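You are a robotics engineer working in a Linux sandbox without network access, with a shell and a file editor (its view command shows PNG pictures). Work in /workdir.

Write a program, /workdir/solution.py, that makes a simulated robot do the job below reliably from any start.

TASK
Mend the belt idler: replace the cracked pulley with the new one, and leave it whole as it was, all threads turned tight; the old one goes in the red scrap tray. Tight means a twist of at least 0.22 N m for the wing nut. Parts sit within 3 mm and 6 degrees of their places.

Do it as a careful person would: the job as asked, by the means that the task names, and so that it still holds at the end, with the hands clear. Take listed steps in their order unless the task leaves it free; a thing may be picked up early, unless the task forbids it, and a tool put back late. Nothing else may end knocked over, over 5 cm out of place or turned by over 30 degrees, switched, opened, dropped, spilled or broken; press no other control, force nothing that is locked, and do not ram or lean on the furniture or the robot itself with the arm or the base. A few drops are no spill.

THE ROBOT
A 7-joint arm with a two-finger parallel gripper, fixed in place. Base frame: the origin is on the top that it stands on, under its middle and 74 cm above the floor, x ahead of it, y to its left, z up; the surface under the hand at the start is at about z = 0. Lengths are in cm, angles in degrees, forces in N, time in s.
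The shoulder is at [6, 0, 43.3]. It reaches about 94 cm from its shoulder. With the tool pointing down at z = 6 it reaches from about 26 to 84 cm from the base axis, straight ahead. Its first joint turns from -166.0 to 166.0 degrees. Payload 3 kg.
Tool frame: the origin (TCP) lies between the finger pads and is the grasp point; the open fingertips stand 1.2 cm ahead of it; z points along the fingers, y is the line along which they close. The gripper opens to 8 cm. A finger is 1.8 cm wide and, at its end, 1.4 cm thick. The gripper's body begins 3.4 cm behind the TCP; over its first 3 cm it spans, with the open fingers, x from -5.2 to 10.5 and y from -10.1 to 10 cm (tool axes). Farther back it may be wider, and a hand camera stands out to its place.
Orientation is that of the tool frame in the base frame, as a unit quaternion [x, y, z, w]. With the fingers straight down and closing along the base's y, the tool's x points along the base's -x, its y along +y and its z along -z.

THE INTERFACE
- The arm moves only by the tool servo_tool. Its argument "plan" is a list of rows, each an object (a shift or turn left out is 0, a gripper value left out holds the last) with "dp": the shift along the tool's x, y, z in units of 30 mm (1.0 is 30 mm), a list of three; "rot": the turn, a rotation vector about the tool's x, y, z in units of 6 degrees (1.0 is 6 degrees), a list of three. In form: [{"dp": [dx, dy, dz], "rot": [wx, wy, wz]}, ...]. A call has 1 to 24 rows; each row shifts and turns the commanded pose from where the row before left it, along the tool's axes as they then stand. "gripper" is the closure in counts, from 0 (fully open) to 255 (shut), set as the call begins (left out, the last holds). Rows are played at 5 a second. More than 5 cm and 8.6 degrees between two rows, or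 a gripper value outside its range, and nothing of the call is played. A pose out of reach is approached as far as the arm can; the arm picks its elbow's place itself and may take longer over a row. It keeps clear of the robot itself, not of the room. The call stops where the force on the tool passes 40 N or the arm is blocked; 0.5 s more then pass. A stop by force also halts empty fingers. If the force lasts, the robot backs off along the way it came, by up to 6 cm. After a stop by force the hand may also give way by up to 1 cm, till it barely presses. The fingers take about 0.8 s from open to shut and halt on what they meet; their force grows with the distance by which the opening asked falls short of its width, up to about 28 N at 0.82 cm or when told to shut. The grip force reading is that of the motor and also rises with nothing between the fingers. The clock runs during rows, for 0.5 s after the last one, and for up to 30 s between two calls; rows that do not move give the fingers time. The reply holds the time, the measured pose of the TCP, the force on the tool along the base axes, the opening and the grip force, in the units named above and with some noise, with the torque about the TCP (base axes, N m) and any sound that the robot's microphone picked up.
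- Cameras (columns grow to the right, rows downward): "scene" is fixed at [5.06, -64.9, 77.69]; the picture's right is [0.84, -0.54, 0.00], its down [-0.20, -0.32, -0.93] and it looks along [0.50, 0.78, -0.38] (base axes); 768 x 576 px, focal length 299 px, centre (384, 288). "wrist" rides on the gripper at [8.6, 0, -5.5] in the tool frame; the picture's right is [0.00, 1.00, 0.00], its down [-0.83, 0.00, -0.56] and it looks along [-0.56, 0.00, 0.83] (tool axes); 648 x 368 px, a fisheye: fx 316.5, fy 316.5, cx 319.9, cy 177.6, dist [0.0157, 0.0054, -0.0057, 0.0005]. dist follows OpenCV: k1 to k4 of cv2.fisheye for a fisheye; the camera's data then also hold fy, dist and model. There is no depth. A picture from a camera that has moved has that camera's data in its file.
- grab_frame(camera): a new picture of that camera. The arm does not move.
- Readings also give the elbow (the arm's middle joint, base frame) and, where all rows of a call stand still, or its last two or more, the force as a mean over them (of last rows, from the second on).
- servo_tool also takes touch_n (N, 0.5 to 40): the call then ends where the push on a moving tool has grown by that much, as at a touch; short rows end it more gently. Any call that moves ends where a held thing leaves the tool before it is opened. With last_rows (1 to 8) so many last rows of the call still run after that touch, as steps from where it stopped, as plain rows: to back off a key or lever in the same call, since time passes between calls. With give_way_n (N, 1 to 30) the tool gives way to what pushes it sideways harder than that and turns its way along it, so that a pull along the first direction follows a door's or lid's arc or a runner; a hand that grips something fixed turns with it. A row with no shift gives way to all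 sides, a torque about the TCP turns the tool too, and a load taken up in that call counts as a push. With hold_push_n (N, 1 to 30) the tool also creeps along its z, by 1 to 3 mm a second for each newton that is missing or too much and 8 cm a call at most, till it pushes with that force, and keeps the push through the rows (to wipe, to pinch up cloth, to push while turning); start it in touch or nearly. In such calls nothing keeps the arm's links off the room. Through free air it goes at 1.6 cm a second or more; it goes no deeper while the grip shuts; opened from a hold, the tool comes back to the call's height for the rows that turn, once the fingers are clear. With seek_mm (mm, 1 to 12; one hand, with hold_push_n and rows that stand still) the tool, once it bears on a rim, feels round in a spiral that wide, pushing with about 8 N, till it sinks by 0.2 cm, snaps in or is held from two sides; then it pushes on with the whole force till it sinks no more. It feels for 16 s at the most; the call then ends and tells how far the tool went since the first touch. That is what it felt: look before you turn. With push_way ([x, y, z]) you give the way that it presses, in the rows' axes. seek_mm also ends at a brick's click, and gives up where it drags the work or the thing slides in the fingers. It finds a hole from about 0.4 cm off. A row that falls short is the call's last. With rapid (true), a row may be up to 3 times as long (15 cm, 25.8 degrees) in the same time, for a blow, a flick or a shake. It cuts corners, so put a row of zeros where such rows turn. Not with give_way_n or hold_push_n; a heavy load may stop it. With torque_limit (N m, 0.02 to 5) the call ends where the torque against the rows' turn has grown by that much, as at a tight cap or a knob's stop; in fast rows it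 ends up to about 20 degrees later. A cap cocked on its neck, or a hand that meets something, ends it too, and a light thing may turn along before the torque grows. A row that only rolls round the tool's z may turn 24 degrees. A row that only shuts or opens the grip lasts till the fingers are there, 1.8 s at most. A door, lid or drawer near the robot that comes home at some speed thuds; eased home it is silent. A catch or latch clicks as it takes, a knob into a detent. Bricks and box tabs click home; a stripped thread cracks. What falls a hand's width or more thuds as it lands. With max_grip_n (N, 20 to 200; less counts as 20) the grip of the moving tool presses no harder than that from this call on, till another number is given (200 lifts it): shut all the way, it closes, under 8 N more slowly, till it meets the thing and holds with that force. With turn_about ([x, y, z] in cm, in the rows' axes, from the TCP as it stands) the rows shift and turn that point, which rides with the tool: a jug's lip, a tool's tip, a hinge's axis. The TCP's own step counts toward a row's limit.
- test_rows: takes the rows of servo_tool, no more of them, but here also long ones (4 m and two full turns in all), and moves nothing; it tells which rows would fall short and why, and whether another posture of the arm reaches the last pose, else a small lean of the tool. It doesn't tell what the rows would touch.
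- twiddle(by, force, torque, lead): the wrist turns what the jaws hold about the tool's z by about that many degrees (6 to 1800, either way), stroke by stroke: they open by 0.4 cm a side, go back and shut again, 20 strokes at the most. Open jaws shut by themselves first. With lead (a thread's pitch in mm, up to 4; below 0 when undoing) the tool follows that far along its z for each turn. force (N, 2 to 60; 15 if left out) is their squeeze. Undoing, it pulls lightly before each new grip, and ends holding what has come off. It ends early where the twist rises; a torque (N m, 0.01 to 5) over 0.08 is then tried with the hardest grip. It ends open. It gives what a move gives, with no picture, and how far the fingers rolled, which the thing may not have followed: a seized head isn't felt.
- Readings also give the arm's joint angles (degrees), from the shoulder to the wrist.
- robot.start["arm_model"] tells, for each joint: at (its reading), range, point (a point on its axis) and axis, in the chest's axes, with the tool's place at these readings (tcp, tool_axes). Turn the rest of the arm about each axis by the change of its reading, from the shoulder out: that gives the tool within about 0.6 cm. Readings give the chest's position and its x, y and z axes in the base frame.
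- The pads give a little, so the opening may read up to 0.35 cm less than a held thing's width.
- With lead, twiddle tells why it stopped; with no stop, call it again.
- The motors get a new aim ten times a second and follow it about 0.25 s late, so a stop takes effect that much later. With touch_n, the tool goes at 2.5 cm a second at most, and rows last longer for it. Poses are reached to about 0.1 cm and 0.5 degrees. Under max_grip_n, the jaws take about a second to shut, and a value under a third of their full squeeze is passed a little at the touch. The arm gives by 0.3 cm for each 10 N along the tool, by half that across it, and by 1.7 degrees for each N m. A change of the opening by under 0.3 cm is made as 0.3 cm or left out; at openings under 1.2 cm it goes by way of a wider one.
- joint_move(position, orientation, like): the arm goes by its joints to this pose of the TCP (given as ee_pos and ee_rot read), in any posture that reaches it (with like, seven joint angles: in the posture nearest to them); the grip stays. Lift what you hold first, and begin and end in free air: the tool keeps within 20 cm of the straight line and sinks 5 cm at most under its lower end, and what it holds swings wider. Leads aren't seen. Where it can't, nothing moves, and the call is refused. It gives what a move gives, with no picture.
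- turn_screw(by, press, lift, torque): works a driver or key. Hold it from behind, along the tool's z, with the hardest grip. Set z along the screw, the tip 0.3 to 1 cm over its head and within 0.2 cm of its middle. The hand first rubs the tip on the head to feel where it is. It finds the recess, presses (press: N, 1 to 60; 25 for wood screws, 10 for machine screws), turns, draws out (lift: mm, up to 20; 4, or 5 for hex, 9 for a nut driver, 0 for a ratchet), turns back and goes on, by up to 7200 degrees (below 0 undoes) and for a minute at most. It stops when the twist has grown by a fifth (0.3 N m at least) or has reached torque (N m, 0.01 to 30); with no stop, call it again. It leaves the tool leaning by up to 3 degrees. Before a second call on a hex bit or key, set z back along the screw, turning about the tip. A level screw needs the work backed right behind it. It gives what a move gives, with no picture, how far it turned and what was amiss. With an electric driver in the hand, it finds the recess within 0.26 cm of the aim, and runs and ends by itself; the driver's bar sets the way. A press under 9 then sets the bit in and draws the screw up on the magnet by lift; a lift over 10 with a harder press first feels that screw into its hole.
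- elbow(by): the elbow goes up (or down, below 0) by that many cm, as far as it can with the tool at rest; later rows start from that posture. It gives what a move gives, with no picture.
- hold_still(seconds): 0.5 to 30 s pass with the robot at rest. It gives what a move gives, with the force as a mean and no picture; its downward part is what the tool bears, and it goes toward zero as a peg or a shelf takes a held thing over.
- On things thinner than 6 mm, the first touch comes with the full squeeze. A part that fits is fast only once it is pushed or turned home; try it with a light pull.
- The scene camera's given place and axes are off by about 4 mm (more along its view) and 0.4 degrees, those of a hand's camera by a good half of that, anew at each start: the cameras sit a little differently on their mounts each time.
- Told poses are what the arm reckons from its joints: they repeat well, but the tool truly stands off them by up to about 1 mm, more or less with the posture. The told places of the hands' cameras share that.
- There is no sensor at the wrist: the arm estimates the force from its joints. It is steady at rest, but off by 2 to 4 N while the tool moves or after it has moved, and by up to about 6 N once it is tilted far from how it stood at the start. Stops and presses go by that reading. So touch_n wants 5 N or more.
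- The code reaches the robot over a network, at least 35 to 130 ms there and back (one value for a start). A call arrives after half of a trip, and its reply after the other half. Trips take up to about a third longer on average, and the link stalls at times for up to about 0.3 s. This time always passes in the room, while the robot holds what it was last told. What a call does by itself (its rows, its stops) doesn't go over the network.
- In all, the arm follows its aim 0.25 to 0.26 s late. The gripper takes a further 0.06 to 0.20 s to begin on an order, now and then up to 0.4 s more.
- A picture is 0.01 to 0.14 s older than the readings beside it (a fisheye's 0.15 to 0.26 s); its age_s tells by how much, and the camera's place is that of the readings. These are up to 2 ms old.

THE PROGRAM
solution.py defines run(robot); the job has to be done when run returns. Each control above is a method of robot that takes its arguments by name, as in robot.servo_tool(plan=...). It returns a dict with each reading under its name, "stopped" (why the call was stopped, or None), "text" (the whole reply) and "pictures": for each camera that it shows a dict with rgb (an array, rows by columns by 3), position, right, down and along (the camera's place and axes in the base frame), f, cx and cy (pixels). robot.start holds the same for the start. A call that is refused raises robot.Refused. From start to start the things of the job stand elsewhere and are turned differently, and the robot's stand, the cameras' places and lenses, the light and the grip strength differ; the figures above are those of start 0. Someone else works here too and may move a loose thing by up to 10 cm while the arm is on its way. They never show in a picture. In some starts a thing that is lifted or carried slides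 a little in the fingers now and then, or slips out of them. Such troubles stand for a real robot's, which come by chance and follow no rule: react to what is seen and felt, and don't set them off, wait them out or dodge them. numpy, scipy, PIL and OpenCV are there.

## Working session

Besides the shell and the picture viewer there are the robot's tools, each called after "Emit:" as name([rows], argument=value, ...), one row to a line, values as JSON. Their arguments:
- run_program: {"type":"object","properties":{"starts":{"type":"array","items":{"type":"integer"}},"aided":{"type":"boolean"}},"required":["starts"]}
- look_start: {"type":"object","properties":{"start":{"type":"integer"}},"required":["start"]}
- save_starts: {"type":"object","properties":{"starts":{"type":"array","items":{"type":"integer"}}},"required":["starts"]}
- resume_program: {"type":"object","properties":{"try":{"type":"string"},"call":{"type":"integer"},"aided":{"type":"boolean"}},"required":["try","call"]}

Start 0 reads:
time_s: 0.0
ee_pos: [48.64, 27.86, 29.1]
ee_rot: [-0.001, 1.0, 0.0, 0.001]
contact_force: [0.0, 0.0, 0.0]
torque: [0.0, 0.0, 0.0]
opening: 7.99
grasp_force: 0.0
joint angles: [31.6, 5.4, 1.6, 134.8, -0.3, 39.8, 33.3]
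elbow: [15.42, 6.0, 73.99]
chest position: [-0.01, -0.0, 43.31]
chest axes: [[1.0, 0.0, 0.0], [0.0, 1.0, 0.0], [0.0, 0.0, 1.0]]
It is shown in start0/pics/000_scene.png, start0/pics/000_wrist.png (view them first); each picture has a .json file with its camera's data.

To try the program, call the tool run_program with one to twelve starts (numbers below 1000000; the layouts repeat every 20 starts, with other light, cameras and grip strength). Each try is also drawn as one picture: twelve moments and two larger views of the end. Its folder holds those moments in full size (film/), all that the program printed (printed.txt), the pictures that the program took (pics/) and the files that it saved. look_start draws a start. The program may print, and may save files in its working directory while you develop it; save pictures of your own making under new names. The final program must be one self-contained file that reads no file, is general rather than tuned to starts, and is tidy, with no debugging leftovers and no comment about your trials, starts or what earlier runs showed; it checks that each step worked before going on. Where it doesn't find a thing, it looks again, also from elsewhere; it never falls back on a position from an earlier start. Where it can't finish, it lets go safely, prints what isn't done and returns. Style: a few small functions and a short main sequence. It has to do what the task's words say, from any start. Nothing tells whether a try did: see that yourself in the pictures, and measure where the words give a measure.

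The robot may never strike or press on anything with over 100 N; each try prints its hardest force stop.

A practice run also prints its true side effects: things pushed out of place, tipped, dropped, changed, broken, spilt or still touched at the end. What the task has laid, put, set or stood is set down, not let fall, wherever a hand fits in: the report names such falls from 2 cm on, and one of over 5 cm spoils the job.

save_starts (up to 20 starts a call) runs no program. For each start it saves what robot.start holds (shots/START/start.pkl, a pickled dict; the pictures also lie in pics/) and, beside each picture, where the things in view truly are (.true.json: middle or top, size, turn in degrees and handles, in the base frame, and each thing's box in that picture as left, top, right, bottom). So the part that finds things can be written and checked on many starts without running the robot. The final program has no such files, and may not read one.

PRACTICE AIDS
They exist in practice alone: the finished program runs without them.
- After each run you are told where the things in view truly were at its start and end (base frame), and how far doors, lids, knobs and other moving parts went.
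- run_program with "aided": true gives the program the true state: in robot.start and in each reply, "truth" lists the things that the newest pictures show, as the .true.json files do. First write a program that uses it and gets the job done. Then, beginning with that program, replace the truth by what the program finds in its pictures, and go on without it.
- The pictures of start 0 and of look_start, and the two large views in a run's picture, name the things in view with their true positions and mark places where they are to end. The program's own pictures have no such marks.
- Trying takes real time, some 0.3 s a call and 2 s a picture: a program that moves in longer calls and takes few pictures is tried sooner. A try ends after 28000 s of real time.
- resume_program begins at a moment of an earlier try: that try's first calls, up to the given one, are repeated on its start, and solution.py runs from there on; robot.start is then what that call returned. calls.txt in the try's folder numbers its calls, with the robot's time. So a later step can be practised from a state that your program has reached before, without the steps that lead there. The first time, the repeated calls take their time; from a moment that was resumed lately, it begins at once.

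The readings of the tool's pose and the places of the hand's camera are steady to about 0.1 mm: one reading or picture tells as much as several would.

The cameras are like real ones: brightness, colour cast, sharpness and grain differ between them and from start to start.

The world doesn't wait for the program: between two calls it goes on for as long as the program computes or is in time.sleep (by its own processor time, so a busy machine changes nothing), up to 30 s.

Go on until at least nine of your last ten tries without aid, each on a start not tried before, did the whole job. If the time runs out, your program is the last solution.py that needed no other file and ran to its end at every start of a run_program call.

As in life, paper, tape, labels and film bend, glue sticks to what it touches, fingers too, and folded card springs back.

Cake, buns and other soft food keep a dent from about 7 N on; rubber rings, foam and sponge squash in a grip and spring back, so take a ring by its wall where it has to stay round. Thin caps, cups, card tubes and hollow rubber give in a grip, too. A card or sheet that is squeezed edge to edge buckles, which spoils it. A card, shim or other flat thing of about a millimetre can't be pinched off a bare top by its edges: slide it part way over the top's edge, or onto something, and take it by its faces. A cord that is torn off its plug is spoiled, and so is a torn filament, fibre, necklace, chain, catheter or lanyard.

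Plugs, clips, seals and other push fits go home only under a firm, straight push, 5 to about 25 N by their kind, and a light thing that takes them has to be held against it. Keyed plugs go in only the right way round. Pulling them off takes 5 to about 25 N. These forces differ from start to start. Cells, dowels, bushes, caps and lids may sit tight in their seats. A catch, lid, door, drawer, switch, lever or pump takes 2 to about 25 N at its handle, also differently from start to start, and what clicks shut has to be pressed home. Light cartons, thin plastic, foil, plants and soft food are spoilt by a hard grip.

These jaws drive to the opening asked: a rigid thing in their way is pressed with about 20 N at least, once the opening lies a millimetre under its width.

View /workdir/start0/pics/000_scene.png

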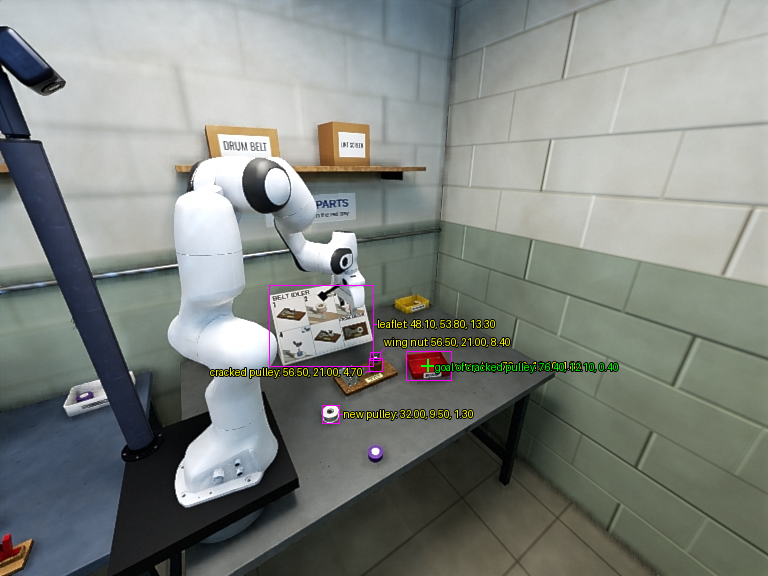

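View /workdir/start0/pics/000_wrist.png

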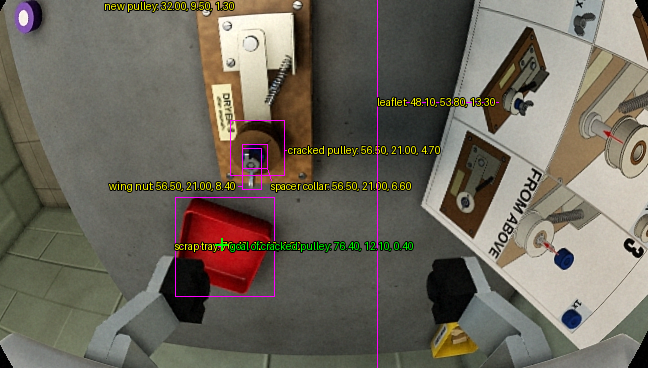

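```bash
cd /workdir; ls -laR . | head -50; cat start0/pics/*.json; nproc; python3 -V
```

```text
.:
total 16
drwxr-xr-x  4 agent agent 4096 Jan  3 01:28 .
drwxr-xr-x 22 root  root  4096 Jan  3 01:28 ..
drwxr-xr-x  2 agent agent 4096 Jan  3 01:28 pics
drwxr-xr-x  3 agent agent 4096 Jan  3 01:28 start0

./pics:
total 8
drwxr-xr-x 2 agent agent 4096 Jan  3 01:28 .
drwxr-xr-x 4 agent agent 4096 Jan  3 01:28 ..

./start0:
total 12
drwxr-xr-x 3 agent agent 4096 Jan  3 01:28 .
drwxr-xr-x 4 agent agent 4096 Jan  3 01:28 ..
drwxr-xr-x 2 agent agent 4096 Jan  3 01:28 pics

./start0/pics:
total 924
drwxr-xr-x 2 agent agent   4096 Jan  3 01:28 .
drwxr-xr-x 3 agent agent   4096 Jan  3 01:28 ..
-rw-r--r-- 1 agent agent    192 Jan  1  1970 000_scene.json
-rw-r--r-- 1 agent agent 536192 Jan  1  1970 000_scene.png
-rw-r--r-- 1 agent agent    266 Jan  1  1970 000_wrist.json
-rw-r--r-- 1 agent agent 391710 Jan  1  1970 000_wrist.png
{"position": [5.06, -64.9, 77.69], "right": [0.8392, -0.5438, 0.0], "down": [-0.205, -0.3163, -0.9262], "along": [0.5037, 0.7773, -0.3769], "f": 298.7, "cx": 384.0, "cy": 288.0, "age_s": 0.02}{"position": [40.0, 27.79, 34.55], "right": [-0.0004, 1.0, 0.001], "down": [0.8259, -0.0002, 0.5639], "along": [0.5639, 0.001, -0.8259], "f": 316.5, "cx": 319.9, "cy": 177.6, "fy": 316.5, "dist": [0.0157, 0.0054, -0.0057, 0.0005], "model": "fisheye", "age_s": 0.202}2
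Python 3.13.15
```

Emit:
save_starts(starts=[0,1,2,3,4,5,6,7,8,9,10,11,12,13,14,15,16,17,18,19])

```text
shots/0: start.pkl, pics/000_scene.true.json, pics/000_wrist.true.json
shots/1: start.pkl, pics/000_scene.true.json, pics/000_wrist.true.json
shots/2: start.pkl, pics/000_scene.true.json, pics/000_wrist.true.json
shots/3: start.pkl, pics/000_scene.true.json, pics/000_wrist.true.json
shots/4: start.pkl, pics/000_scene.true.json, pics/000_wrist.true.json
shots/5: start.pkl, pics/000_scene.true.json, pics/000_wrist.true.json
start 6: the simulator could not run this start; take another
shots/7: start.pkl, pics/000_scene.true.json, pics/000_wrist.true.json
shots/8: start.pkl, pics/000_scene.true.json, pics/000_wrist.true.json
shots/9: start.pkl, pics/000_scene.true.json, pics/000_wrist.true.json
shots/10: start.pkl, pics/000_scene.true.json, pics/000_wrist.true.json
shots/11: start.pkl, pics/000_scene.true.json, pics/000_wrist.true.json
shots/12: start.pkl, pics/000_scene.true.json, pics/000_wrist.true.json
shots/13: start.pkl, pics/000_scene.true.json, pics/000_wrist.true.json
shots/14: start.pkl, pics/000_scene.true.json, pics/000_wrist.true.json
shots/15: start.pkl, pics/000_scene.true.json, pics/000_wrist.true.json
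shots/16: start.pkl, pics/000_scene.true.json, pics/000_wrist.true.json
shots/17: start.pkl, pics/000_scene.true.json, pics/000_wrist.true.json
shots/18: start.pkl, pics/000_scene.true.json, pics/000_wrist.true.json
shots/19: start.pkl, pics/000_scene.true.json, pics/000_wrist.true.json
```

```bash
cd /workdir; ls shots/0 shots/0/pics; cat shots/0/pics/*.true.json; python3 -c "
import pickle
d=pickle.load(open('shots/0/start.pkl','rb'))
for k,v in d.items():
    if k=='pictures':
        for c,p in v.items(): print(c,{a:(b.shape if hasattr(b,'shape') else b) for a,b in p.items()})
    else: print(k,repr(v))
"; pip list 2>/dev/null
```

```text
shots/0:
pics
start.pkl

shots/0/pics:
000_scene.json
000_scene.png
000_scene.true.json
000_wrist.json
000_wrist.png
000_wrist.true.json
{"time_s": 0.0, "things": [{"name": "new pulley", "centre": [32.0, 9.5, 1.3], "size": [5.4, 5.4, 2.5], "yaw": -173.0, "tilt": 0, "foot_top_z": [0.0, 2.5], "box": [322, 405, 339, 423]}, {"name": "spacer collar", "centre": [56.5, 21.0, 6.6], "size": [2.4, 2.4, 1.2], "yaw": 0.0, "tilt": 0, "foot_top_z": [6.0, 7.2]}, {"name": "wing nut", "centre": [56.5, 21.0, 8.4], "size": [4.4, 1.8, 2.3], "yaw": 0.0, "tilt": 0, "foot_top_z": [7.2, 9.5], "box": [370, 352, 380, 360]}, {"name": "cracked pulley", "centre": [56.5, 21.0, 4.7], "size": [5.4, 5.4, 2.5], "yaw": 0.0, "tilt": 0, "foot_top_z": [3.4, 5.9], "box": [369, 358, 382, 371]}, {"name": "red scrap tray", "top": [76.4, 12.1, 0.4], "size": [14.4, 11.4], "yaw": -24.0}, {"name": "leaflet", "centre": [48.1, 53.8, 13.3], "size": [42.0, 19.3, 26.5], "yaw": -5.0, "tilt": 0, "foot_top_z": [0.0, 26.5], "box": [269, 285, 373, 366]}, {"name": "scrap tray", "centre": [76.4, 12.1, 1.8], "size": [16.0, 13.0, 3.5], "yaw": -24.0, "tilt": 0, "foot_top_z": [0.0, 3.5], "box":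 [406, 351, 451, 380]}]}{"time_s": 0.0, "things": [{"name": "new pulley", "centre": [32.0, 9.5, 1.3], "size": [5.4, 5.4, 2.5], "yaw": -173.0, "tilt": 0, "foot_top_z": [0.0, 2.5], "box": [104, -102, 183, -29]}, {"name": "spacer collar", "centre": [56.5, 21.0, 6.6], "size": [2.4, 2.4, 1.2], "yaw": 0.0, "tilt": 0, "foot_top_z": [6.0, 7.2], "box": [242, 144, 267, 168]}, {"name": "wing nut", "centre": [56.5, 21.0, 8.4], "size": [4.4, 1.8, 2.3], "yaw": 0.0, "tilt": 0, "foot_top_z": [7.2, 9.5], "box": [242, 148, 261, 189]}, {"name": "cracked pulley", "centre": [56.5, 21.0, 4.7], "size": [5.4, 5.4, 2.5], "yaw": 0.0, "tilt": 0, "foot_top_z": [3.4, 5.9], "box": [230, 120, 284, 175]}, {"name": "red scrap tray", "top": [76.4, 12.1, 0.4], "size": [14.4, 11.4], "yaw": -24.0}, {"name": "leaflet", "centre": [48.1, 53.8, 13.3], "size": [42.0, 19.3, 26.5], "yaw": -5.0, "tilt": 0, "foot_top_z": [0.0, 26.5], "box": [377, -181, 670, 389]}, {"name": "scrap tray", "centre": [76.4, 12.1, 1.8], "size": [16.0, 13.0, 3.5], "yaw": -24.0, "tilt": 0, "foot_top_z": [0.0, 3.5], "box": [175, 197, 274, 296]}]}stopped None
text 'time_s: 0.0\nee_pos: [48.64, 27.86, 29.1]\nee_rot: [-0.001, 1.0, 0.0, 0.001]\ncontact_force: [0.0, 0.0, 0.0]\ntorque: [0.0, 0.0, 0.0]\nopening: 7.99\ngrasp_force: 0.0\njoint angles: [31.6, 5.4, 1.6, 134.8, -0.3, 39.8, 33.3]\nelbow: [15.42, 6.0, 73.99]\nchest position: [-0.01, -0.0, 43.31]\nchest axes: [[1.0, 0.0, 0.0], [0.0, 1.0, 0.0], [0.0, 0.0, 1.0]]'
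time_s 0.0
ee_pos [48.64, 27.86, 29.1]
ee_rot [-0.001, 1.0, 0.0, 0.001]
contact_force [0.0, 0.0, 0.0]
torque [0.0, 0.0, 0.0]
opening 7.99
grasp_force 0.0
joint angles [31.6, 5.4, 1.6, 134.8, -0.3, 39.8, 33.3]
elbow [15.42, 6.0, 73.99]
chest position [-0.01, -0.0, 43.31]
chest axes [[1.0, 0.0, 0.0], [0.0, 1.0, 0.0], [0.0, 0.0, 1.0]]
scene {'position': (3,), 'right': (3,), 'down': (3,), 'along': (3,), 'f': 298.7, 'cx': 384.0, 'cy': 288.0, 'age_s': 0.02, 'rgb': (576, 768, 3)}
wrist {'position': (3,), 'right': (3,), 'down': (3,), 'along': (3,), 'f': 316.5, 'cx': 319.9, 'cy': 177.6, 'fy': 316.5, 'dist': (4,), 'model': 'fisheye', 'age_s': 0.202, 'rgb': (368, 648, 3)}
arm_model {'at': [31.57, 5.36, 1.59, 134.79, -0.27, 39.81, 33.28], 'range': [[-164.0, 164.0], [-99.0, 99.0], [-164.0, 164.0], [6.0, 174.0], [-164.0, 164.0], [-33.0, 179.0], [-209.0, 119.0]], 'point': [[6.0, 0.0, 0.0], [6.0, 0.0, 0.0], [8.52, 1.55, 31.47], [15.39, 6.04, 30.69], [41.26, 23.02, 6.5], [41.26, 23.02, 6.5], [48.62, 27.86, -4.19]], 'axis': [[0.0, 0.0, 1.0], [-0.5236, 0.852, 0.0], [0.0796, 0.0489, 0.9956], [-0.547, 0.8371, 0.0026], [0.5354, 0.3522, -0.7677], [-0.55, 0.8352, -0.0004], [0.0009, 0.0001, -1.0]], 'slides': [False, False, False, False, False, False, False], 'tcp': [48.63, 27.86, -14.19], 'tool_axes': [[-1.0, -0.0015, -0.0009], [-0.0015, 1.0, 0.0001], [0.0009, 0.0001, -1.0]]}
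```

```bash
cd /workdir; cat > mont.py <<'E'
import cv2,numpy as np,glob,json,pickle,os
S=[i for i in range(20) if os.path.exists(f'shots/{i}')]
for k in range(0,len(S),10):
    ims=[]
    for i in S[k:k+10]:
        im=cv2.imread(f'shots/{i}/pics/000_wrist.png'); cv2.putText(im,str(i),(10,30),0,1,(0,255,255),2); ims.append(im)
    while len(ims)<12: ims.append(np.zeros_like(ims[0]))
    cv2.imwrite(f'pics/mw{k}.png',np.vstack([np.hstack(ims[r*3:r*3+3]) for r in range(4)]))
for i in S:
    d=pickle.load(open(f'shots/{i}/start.pkl','rb'))
    print(i,d['ee_pos'],d['ee_rot'],d['pictures']['scene']['position'],d['pictures']['scene']['f'],d['pictures']['scene']['rgb'].shape,d['pictures']['wrist']['f'],d['chest position'])
    T={}
    for c in('scene','wrist'):
        for t in json.load(open(f'shots/{i}/pics/000_{c}.true.json'))['things']: T[t['name']]=t
    for n,t in sorted(T.items()):
        if n!='red scrap tray': print('    ',n,t.get('centre',t.get('top')),t['size'],t['yaw'])
E
python3 mont.py
```

```text
0 [48.64, 27.86, 29.1] [-0.001, 1.0, 0.0, 0.001] [  5.06 -64.9   77.69] 298.7 (576, 768, 3) 316.5 [-0.01, -0.0, 43.31]
     cracked pulley [56.5, 21.0, 4.7] [5.4, 5.4, 2.5] 0.0
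     leaflet [48.1, 53.8, 13.3] [42.0, 19.3, 26.5] -5.0
     new pulley [32.0, 9.5, 1.3] [5.4, 5.4, 2.5] -173.0
     scrap tray [76.4, 12.1, 1.8] [16.0, 13.0, 3.5] -24.0
     spacer collar [56.5, 21.0, 6.6] [2.4, 2.4, 1.2] 0.0
     wing nut [56.5, 21.0, 8.4] [4.4, 1.8, 2.3] 0.0
1 [27.15, 48.61, 31.95] [0.0, 1.0, 0.0, 0.0] [ 39.96 -64.91  77.67] 392.1 (576, 768, 3) 316.5 [0.0, -0.0, 43.29]
     cracked pulley [21.6, 51.3, 4.7] [5.4, 5.4, 2.5] 45.0
     leaflet [1.8, 69.8, 13.3] [42.0, 19.3, 26.5] 54.0
     new pulley [6.2, 35.8, 1.3] [5.4, 5.4, 2.5] -36.0
     scrap tray [43.2, 56.2, 1.8] [16.0, 13.0, 3.5] 85.0
     spacer collar [21.6, 51.3, 6.6] [2.4, 2.4, 1.2] 45.0
     wing nut [21.6, 51.3, 8.4] [4.4, 1.8, 2.3] 45.0
2 [40.16, 15.17, 33.33] [0.0, 1.0, 0.0, 0.001] [ 5.08 64.95 61.65] 315.6 (576, 768, 3) 316.5 [-0.01, -0.0, 43.3]
     cracked pulley [51.3, -14.5, 4.7] [5.4, 5.4, 2.5] -45.0
     leaflet [71.8, 10.7, 13.3] [42.0, 19.3, 26.5] -42.0
     new pulley [27.3, -14.5, 1.3] [5.4, 5.4, 2.5] 133.0
     spacer collar [51.3, -14.5, 6.6] [2.4, 2.4, 1.2] -45.0
     wing nut [51.3, -14.5, 8.4] [4.4, 1.8, 2.3] -45.0
3 [48.28, 28.28, 27.73] [0.0, 1.0, 0.0, 0.0] [22.   64.96 77.62] 305.7 (576, 768, 3) 316.5 [-0.01, 0.01, 43.3]
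     cracked pulley [21.6, 51.3, 4.7] [5.4, 5.4, 2.5] 45.0
     new pulley [15.5, 29.0, 1.3] [5.4, 5.4, 2.5] 85.0
     ribbon reel [30.4, 14.8, 0.9] [4.4, 4.4, 1.8] 36.0
     scrap tray [45.4, 58.0, 1.8] [16.0, 13.0, 3.5] 68.0
     spacer collar [21.6, 51.3, 6.6] [2.4, 2.4, 1.2] 45.0
     wing nut [21.6, 51.3, 8.4] [4.4, 1.8, 2.3] 45.0
4 [44.04, 5.0, 32.71] [0.0, 1.0, 0.0, 0.0] [22.07 49.94 61.66] 362.1 (576, 768, 3) 316.5 [-0.0, 0.01, 43.29]
     cracked pulley [51.5, 26.0, 4.7] [5.4, 5.4, 2.5] 0.0
     new pulley [46.3, 16.3, 1.3] [5.4, 5.4, 2.5] -78.0
     ribbon reel [32.0, -6.0, 0.9] [4.4, 4.4, 1.8] -9.0
     spacer collar [51.5, 26.0, 6.6] [2.4, 2.4, 1.2] 0.0
     wing nut [51.5, 26.0, 8.4] [4.4, 1.8, 2.3] 0.0
5 [49.47, -8.74, 30.31] [-0.001, 1.0, 0.0, 0.0] [  5.12 -49.98  61.72] 257.4 (576, 768, 3) 316.5 [-0.01, 0.01, 43.3]
     cracked pulley [51.5, 21.0, 4.7] [5.4, 5.4, 2.5] 0.0
     new pulley [61.6, 34.7, 1.3] [5.4, 5.4, 2.5] 173.0
     ribbon reel [32.0, -11.0, 0.9] [4.4, 4.4, 1.8] -9.0
     spacer collar [51.5, 21.0, 6.6] [2.4, 2.4, 1.2] 0.0
     wing nut [51.5, 21.0, 8.4] [4.4, 1.8, 2.3] 0.0
7 [49.39, 14.28, 32.18] [0.0, 1.0, 0.0, 0.0] [22.08 49.98 61.64] 344.1 (576, 768, 3) 316.5 [0.01, 0.0, 43.33]
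     cracked pulley [49.1, 12.4, 4.7] [5.4, 5.4, 2.5] -135.0
     new pulley [62.0, 29.3, 1.3] [5.4, 5.4, 2.5] -2.0
     scrap tray [40.4, -3.9, 1.8] [16.0, 13.0, 3.5] -141.0
     spacer collar [49.1, 12.4, 6.6] [2.4, 2.4, 1.2] -135.0
     wing nut [49.1, 12.4, 8.4] [4.4, 1.8, 2.3] -135.0
8 [46.42, 31.24, 34.03] [0.0, 1.0, 0.0, 0.0] [ 5.06 49.94 61.65] 378.4 (576, 768, 3) 316.5 [-0.01, 0.01, 43.3]
     cracked pulley [56.5, 26.0, 4.7] [5.4, 5.4, 2.5] 0.0
     leaflet [61.4, 58.2, 13.3] [42.0, 19.3, 26.5] -17.0
     new pulley [27.6, 29.3, 1.3] [5.4, 5.4, 2.5] 176.0
     scrap tray [74.0, 20.8, 1.8] [16.0, 13.0, 3.5] -8.0
     spacer collar [56.5, 26.0, 6.6] [2.4, 2.4, 1.2] 0.0
     wing nut [56.5, 26.0, 8.4] [4.4, 1.8, 2.3] 0.0
9 [14.81, 42.54, 30.95] [0.0, 1.0, 0.0, 0.0] [39.96 50.02 61.61] 374.1 (576, 768, 3) 316.5 [-0.0, -0.03, 43.3]
     cracked pulley [27.9, 33.6, 4.7] [5.4, 5.4, 2.5] -135.0
     new pulley [51.2, 62.1, 1.3] [5.4, 5.4, 2.5] -63.0
     ribbon reel [19.1, 70.0, 0.9] [4.4, 4.4, 1.8] -144.0
     scrap tray [7.0, 27.9, 1.8] [16.0, 13.0, 3.5] -109.0
     spacer collar [27.9, 33.6, 6.6] [2.4, 2.4, 1.2] -135.0
     wing nut [27.9, 33.6, 8.4] [4.4, 1.8, 2.3] -135.0
10 [48.73, -2.27, 32.44] [0.002, 1.0, 0.001, 0.0] [ 22.01 -64.92  77.64] 385.2 (576, 768, 3) 316.5 [0.0, -0.0, 43.31]
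     cracked pulley [51.5, 21.0, 4.7] [5.4, 5.4, 2.5] 0.0
     new pulley [27.1, 19.7, 1.3] [5.4, 5.4, 2.5] 153.0
     ribbon reel [32.0, -11.0, 0.9] [4.4, 4.4, 1.8] -9.0
     spacer collar [51.5, 21.0, 6.6] [2.4, 2.4, 1.2] 0.0
     wing nut [51.5, 21.0, 8.4] [4.4, 1.8, 2.3] 0.0
11 [16.99, 42.9, 34.58] [0.0, 1.0, 0.0, 0.0] [39.98 64.92 77.64] 287.4 (576, 768, 3) 316.5 [0.0, -0.01, 43.29]
     cracked pulley [35.7, 37.1, 4.7] [5.4, 5.4, 2.5] 45.0
     leaflet [23.2, 63.9, 13.3] [42.0, 19.3, 26.5] 58.0
     new pulley [40.1, 9.5, 1.3] [5.4, 5.4, 2.5] -177.0
     spacer collar [35.7, 37.1, 6.6] [2.4, 2.4, 1.2] 45.0
     wing nut [35.7, 37.1, 8.4] [4.4, 1.8, 2.3] 45.0
12 [48.12, 2.78, 37.51] [0.001, 1.0, -0.001, 0.0] [  5.   -49.92  77.63] 295.4 (576, 768, 3) 316.5 [-0.02, -0.01, 43.3]
     cracked pulley [56.5, 16.0, 4.7] [5.4, 5.4, 2.5] 0.0
     leaflet [48.5, 36.6, 13.3] [42.0, 19.3, 26.5] -1.0
     new pulley [49.1, -2.3, 1.3] [5.4, 5.4, 2.5] -1.0
     ribbon reel [37.0, -16.0, 0.9] [4.4, 4.4, 1.8] -9.0
     spacer collar [56.5, 16.0, 6.6] [2.4, 2.4, 1.2] 0.0
     wing nut [56.5, 16.0, 8.4] [4.4, 1.8, 2.3] 0.0
13 [32.27, 36.69, 37.75] [0.0, 1.0, 0.0, 0.0] [  5.01 -64.9   77.66] 290.5 (576, 768, 3) 316.5 [-0.0, 0.0, 43.3]
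     cracked pulley [56.5, 26.0, 4.7] [5.4, 5.4, 2.5] 0.0
     leaflet [53.7, 62.6, 13.3] [42.0, 19.3, 26.5] -5.0
     new pulley [57.2, 10.1, 1.3] [5.4, 5.4, 2.5] 137.0
     spacer collar [56.5, 26.0, 6.6] [2.4, 2.4, 1.2] 0.0
     wing nut [56.5, 26.0, 8.4] [4.4, 1.8, 2.3] 0.0
14 [5.03, 46.97, 32.84] [0.0, 1.0, 0.0, -0.001] [39.92 50.   61.62] 292.3 (576, 768, 3) 316.5 [-0.0, 0.0, 43.3]
     cracked pulley [21.6, 58.3, 4.7] [5.4, 5.4, 2.5] 45.0
     leaflet [1.4, 80.5, 13.3] [42.0, 19.3, 26.5] 54.0
     new pulley [3.0, 42.9, 1.3] [5.4, 5.4, 2.5] 84.0
     spacer collar [21.6, 58.3, 6.6] [2.4, 2.4, 1.2] 45.0
     wing nut [21.6, 58.3, 8.4] [4.4, 1.8, 2.3] 45.0
15 [44.63, -19.1, 32.29] [0.0, 1.0, 0.0, 0.0] [22.07 49.94 61.65] 303.9 (576, 768, 3) 316.5 [0.0, -0.0, 43.33]
     cracked pulley [56.5, 21.0, 4.7] [5.4, 5.4, 2.5] 0.0
     new pulley [57.7, 30.4, 1.3] [5.4, 5.4, 2.5] -73.0
     ribbon reel [37.0, -11.0, 0.9] [4.4, 4.4, 1.8] -9.0
     spacer collar [56.5, 21.0, 6.6] [2.4, 2.4, 1.2] 0.0
     wing nut [56.5, 21.0, 8.4] [4.4, 1.8, 2.3] 0.0
16 [23.06, -38.71, 34.66] [0.0, 1.0, 0.0, 0.0] [ 40.   -64.92  61.63] 371.8 (576, 768, 3) 316.5 [-0.02, -0.01, 43.33]
     cracked pulley [54.8, -18.0, 4.7] [5.4, 5.4, 2.5] -45.0
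     new pulley [28.7, -2.9, 1.3] [5.4, 5.4, 2.5] 19.0
     ribbon reel [18.4, -26.9, 0.9] [4.4, 4.4, 1.8] -54.0
     spacer collar [54.8, -18.0, 6.6] [2.4, 2.4, 1.2] -45.0
     wing nut [54.8, -18.0, 8.4] [4.4, 1.8, 2.3] -45.0
17 [51.28, 17.07, 32.55] [0.0, 1.0, 0.0, -0.001] [ 22.07 -64.91  77.69] 356.6 (576, 768, 3) 316.5 [-0.0, 0.01, 43.31]
     cracked pulley [35.7, 44.2, 4.7] [5.4, 5.4, 2.5] 45.0
     new pulley [36.6, 23.0, 1.3] [5.4, 5.4, 2.5] 49.0
     ribbon reel [44.5, 7.8, 0.9] [4.4, 4.4, 1.8] 36.0
     spacer collar [35.7, 44.2, 6.6] [2.4, 2.4, 1.2] 45.0
     wing nut [35.7, 44.2, 8.4] [4.4, 1.8, 2.3] 45.0
18 [55.92, 0.52, 34.26] [-0.001, 1.0, 0.0, -0.001] [ 40.08 -49.92  61.67] 349.0 (576, 768, 3) 316.5 [0.01, 0.01, 43.31]
     cracked pulley [56.5, 26.0, 4.7] [5.4, 5.4, 2.5] 0.0
     new pulley [33.8, 18.1, 1.3] [5.4, 5.4, 2.5] -169.0
     ribbon reel [37.0, -6.0, 0.9] [4.4, 4.4, 1.8] -9.0
     spacer collar [56.5, 26.0, 6.6] [2.4, 2.4, 1.2] 0.0
     wing nut [56.5, 26.0, 8.4] [4.4, 1.8, 2.3] 0.0
19 [29.69, 41.46, 34.18] [-0.002, 1.0, 0.0, 0.0] [ 5.07 64.96 61.64] 349.5 (576, 768, 3) 316.5 [-0.01, 0.01, 43.3]
     cracked pulley [26.0, 43.5, 4.7] [5.4, 5.4, 2.5] -90.0
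     leaflet [57.0, 35.5, 13.3] [42.0, 19.3, 26.5] -101.0
     new pulley [27.1, 66.1, 1.3] [5.4, 5.4, 2.5] 53.0
     scrap tray [26.8, 23.4, 1.8] [16.0, 13.0, 3.5] -78.0
     spacer collar [26.0, 43.5, 6.6] [2.4, 2.4, 1.2] -90.0
     wing nut [26.0, 43.5, 8.4] [4.4, 1.8, 2.3] -90.0
```

View /workdir/pics/mw0.png

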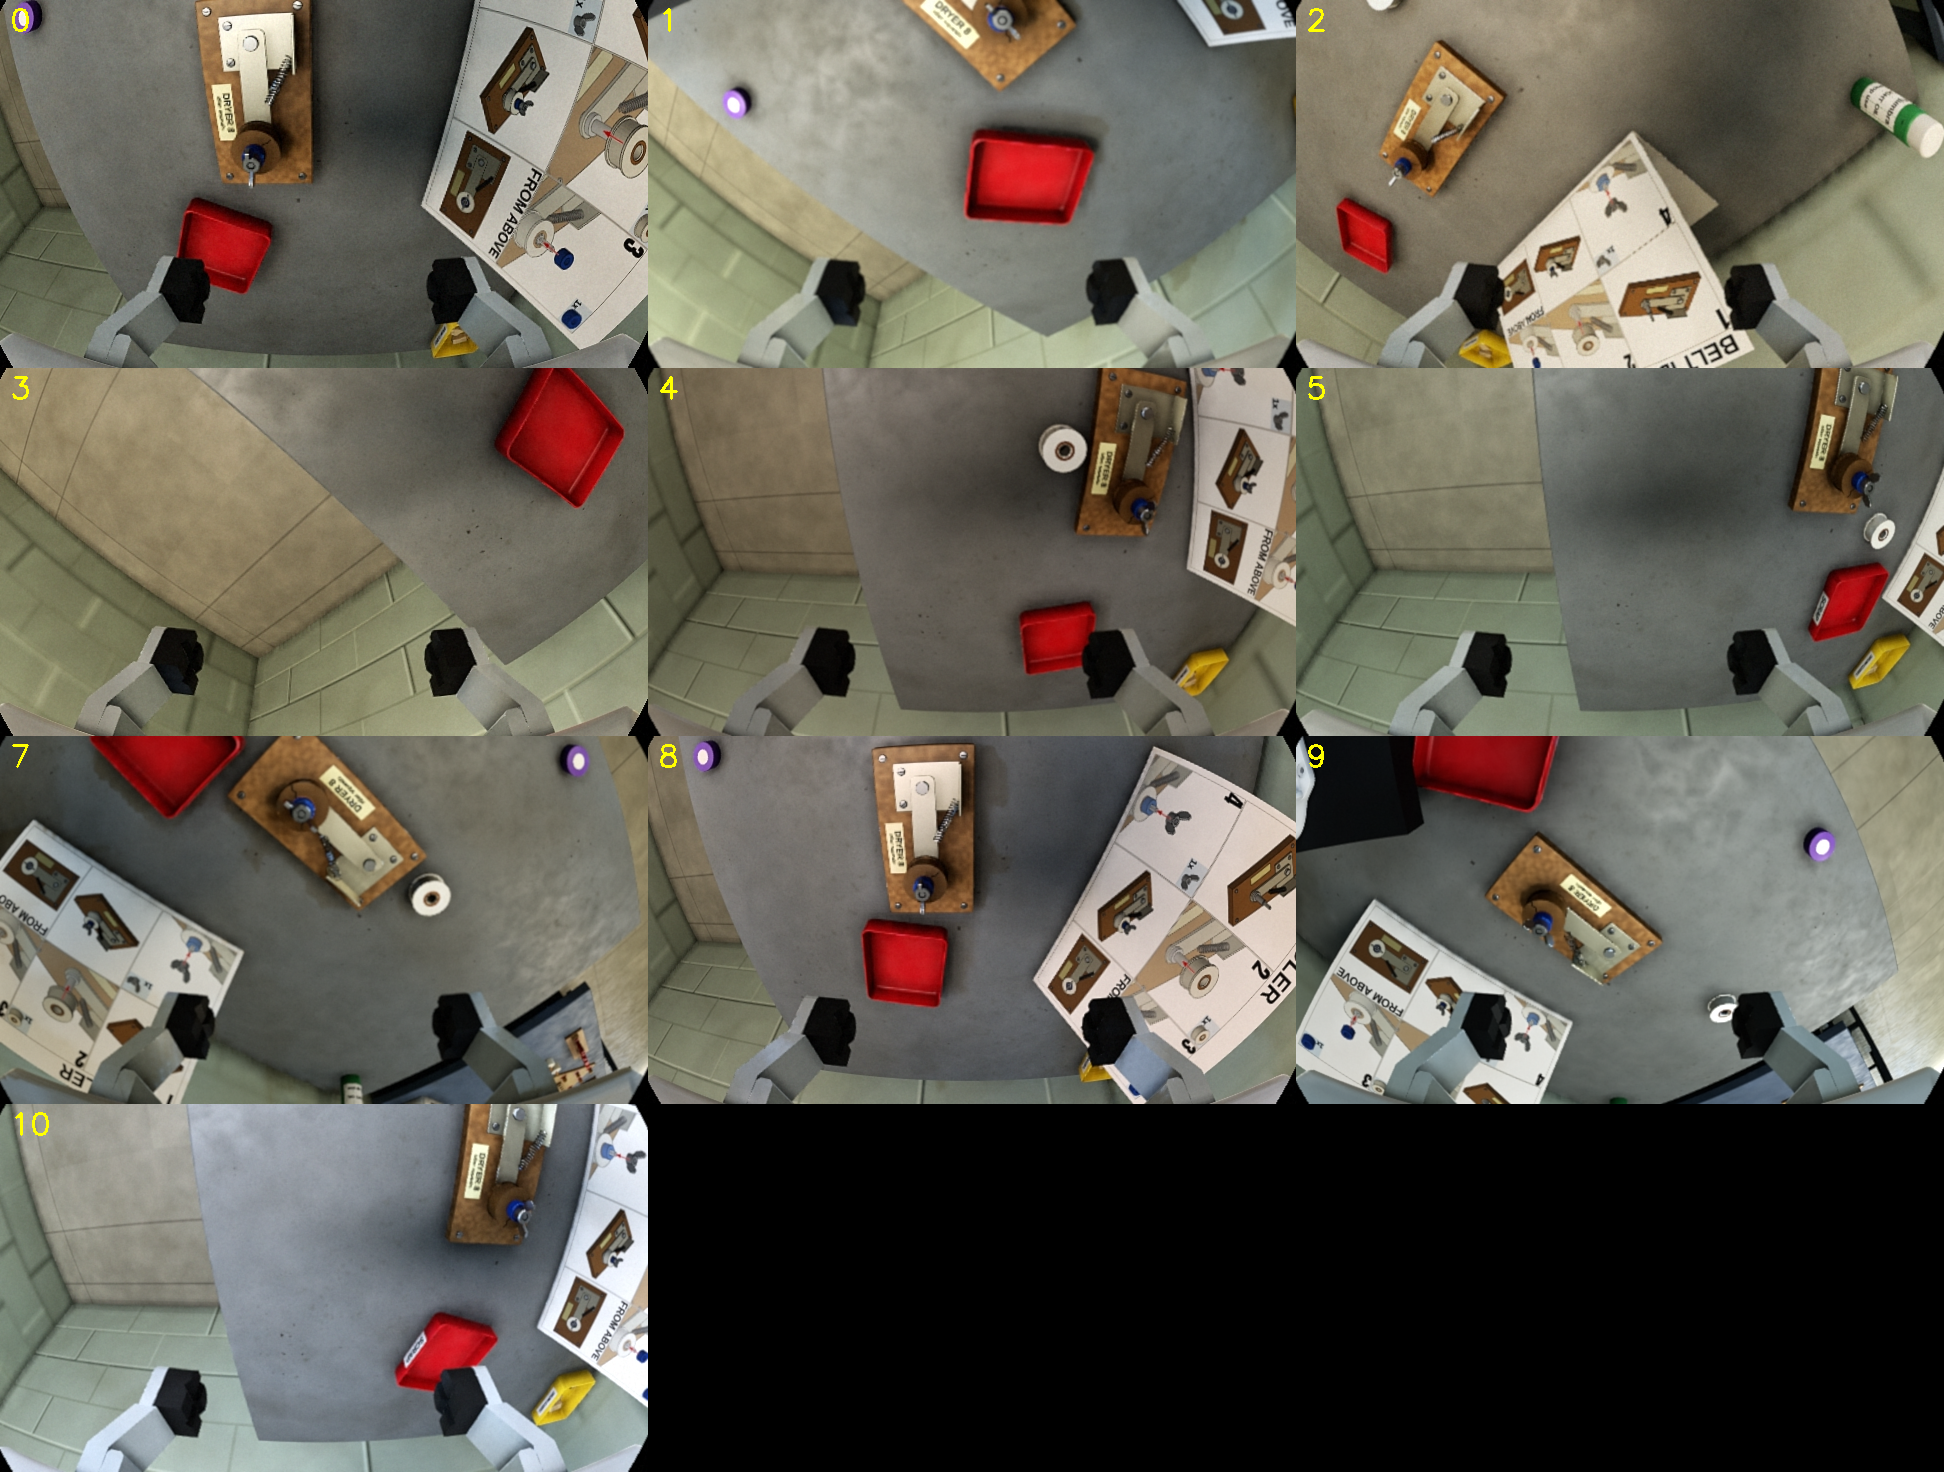

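View /workdir/pics/mw10.png

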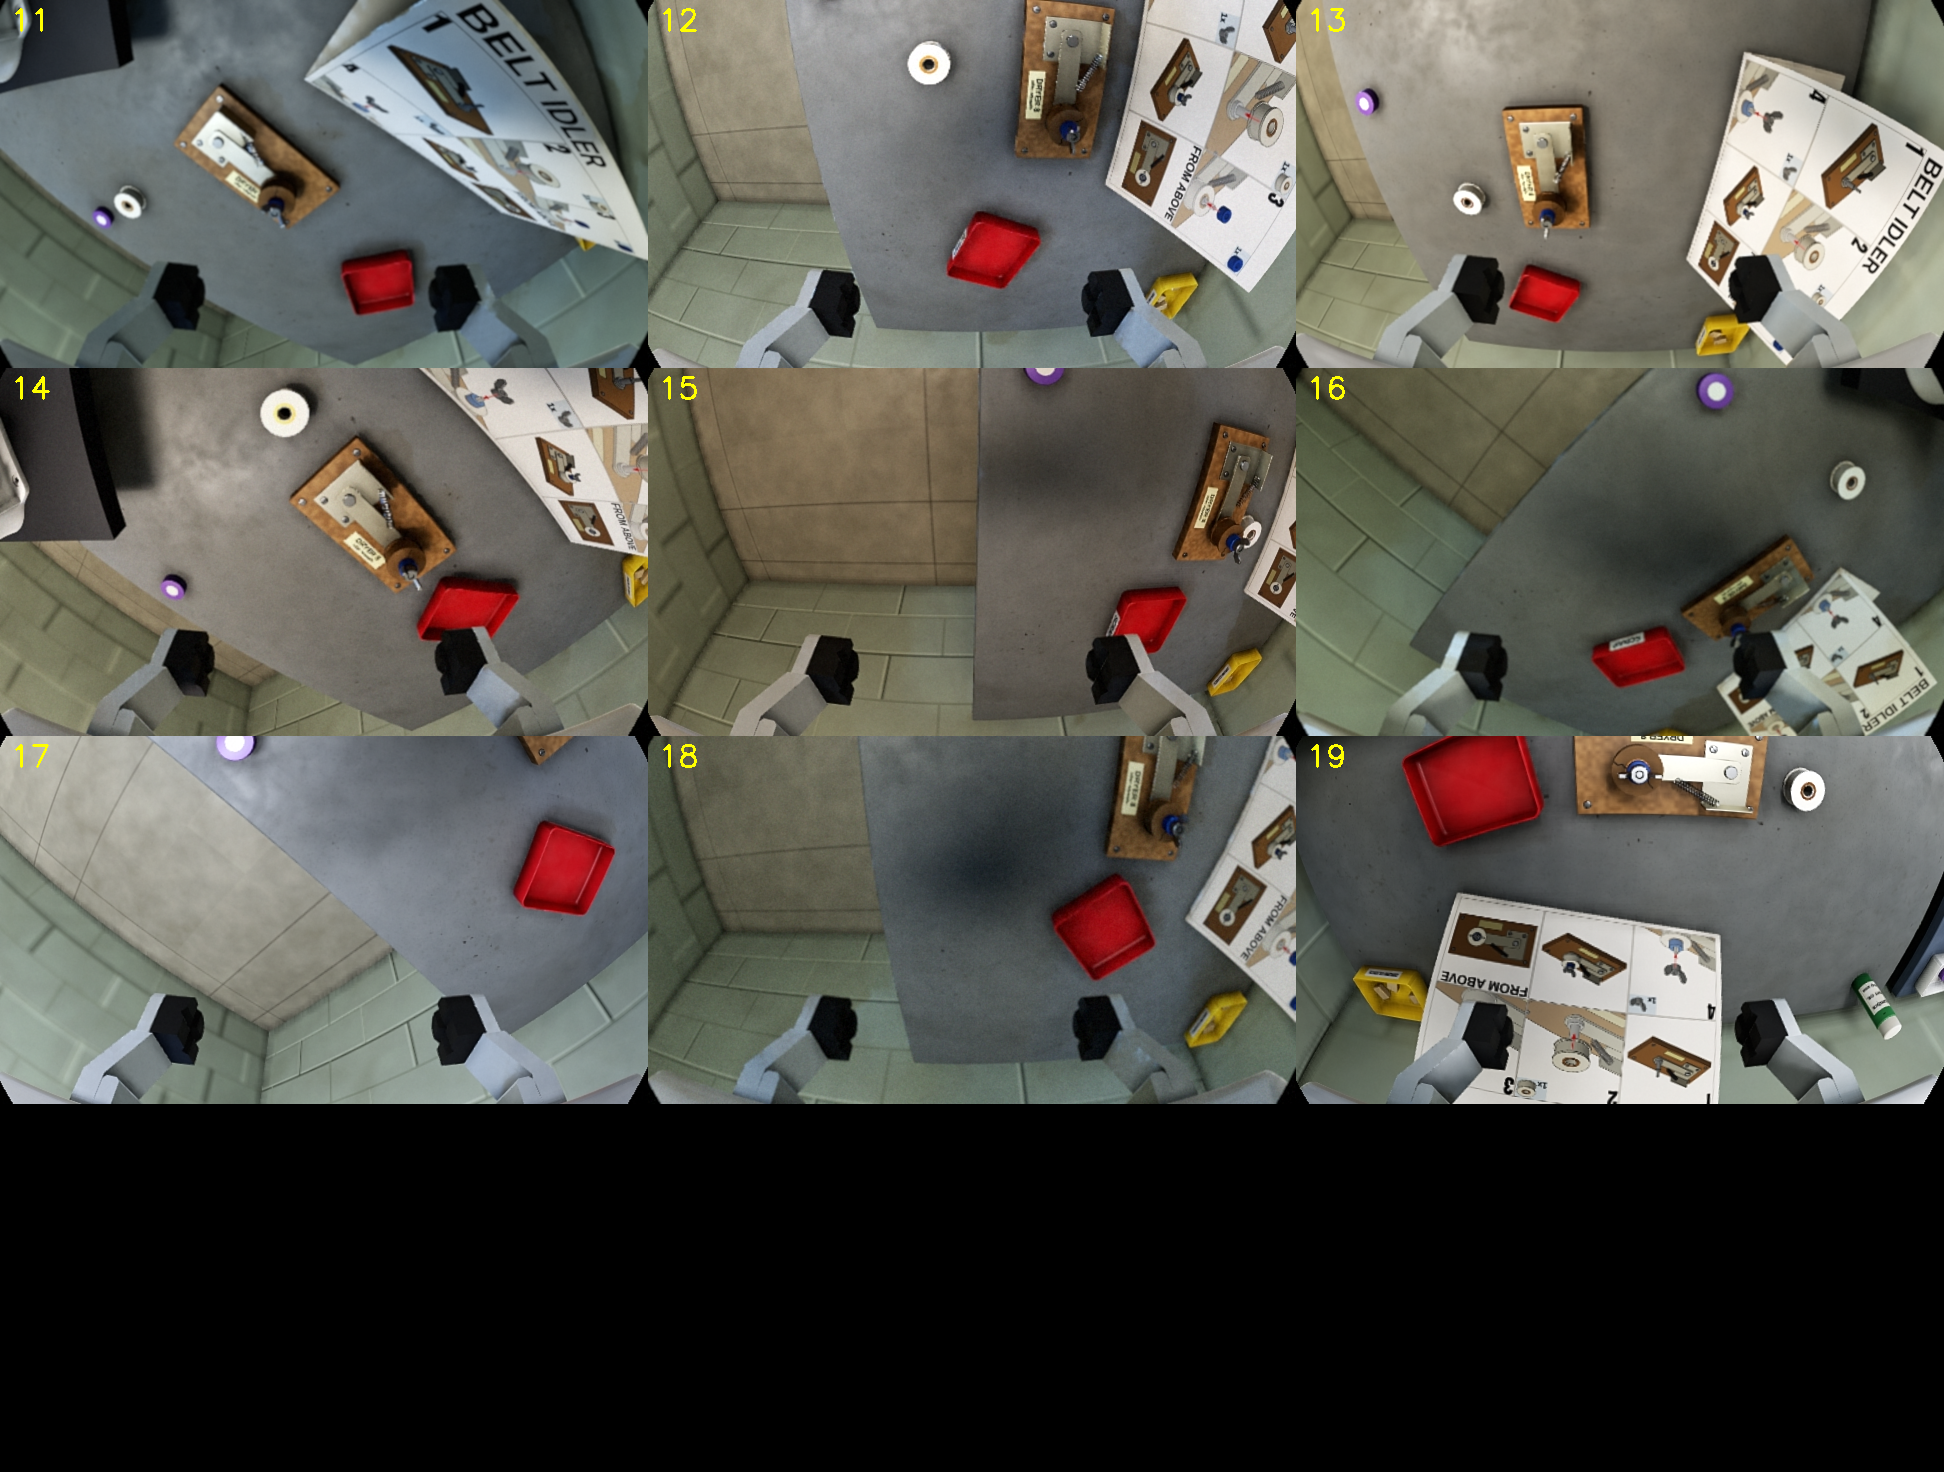

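```bash
cd /workdir; cat > mont2.py <<'E'
import cv2,numpy as np,glob,json,pickle,os
S=[i for i in range(20) if os.path.exists(f'shots/{i}')]
ims=[]
for i in S:
    im=cv2.imread(f'shots/{i}/pics/000_scene.png'); cv2.putText(im,str(i),(10,50),0,2,(0,255,255),3); ims.append(cv2.resize(im,(480,360),interpolation=cv2.INTER_AREA))
while len(ims)<20: ims.append(np.zeros_like(ims[0]))
cv2.imwrite(f'pics/ms.png',np.vstack([np.hstack(ims[r*4:r*4+4]) for r in range(5)]))
E
python3 mont2.py
```

```text
(no output)
```

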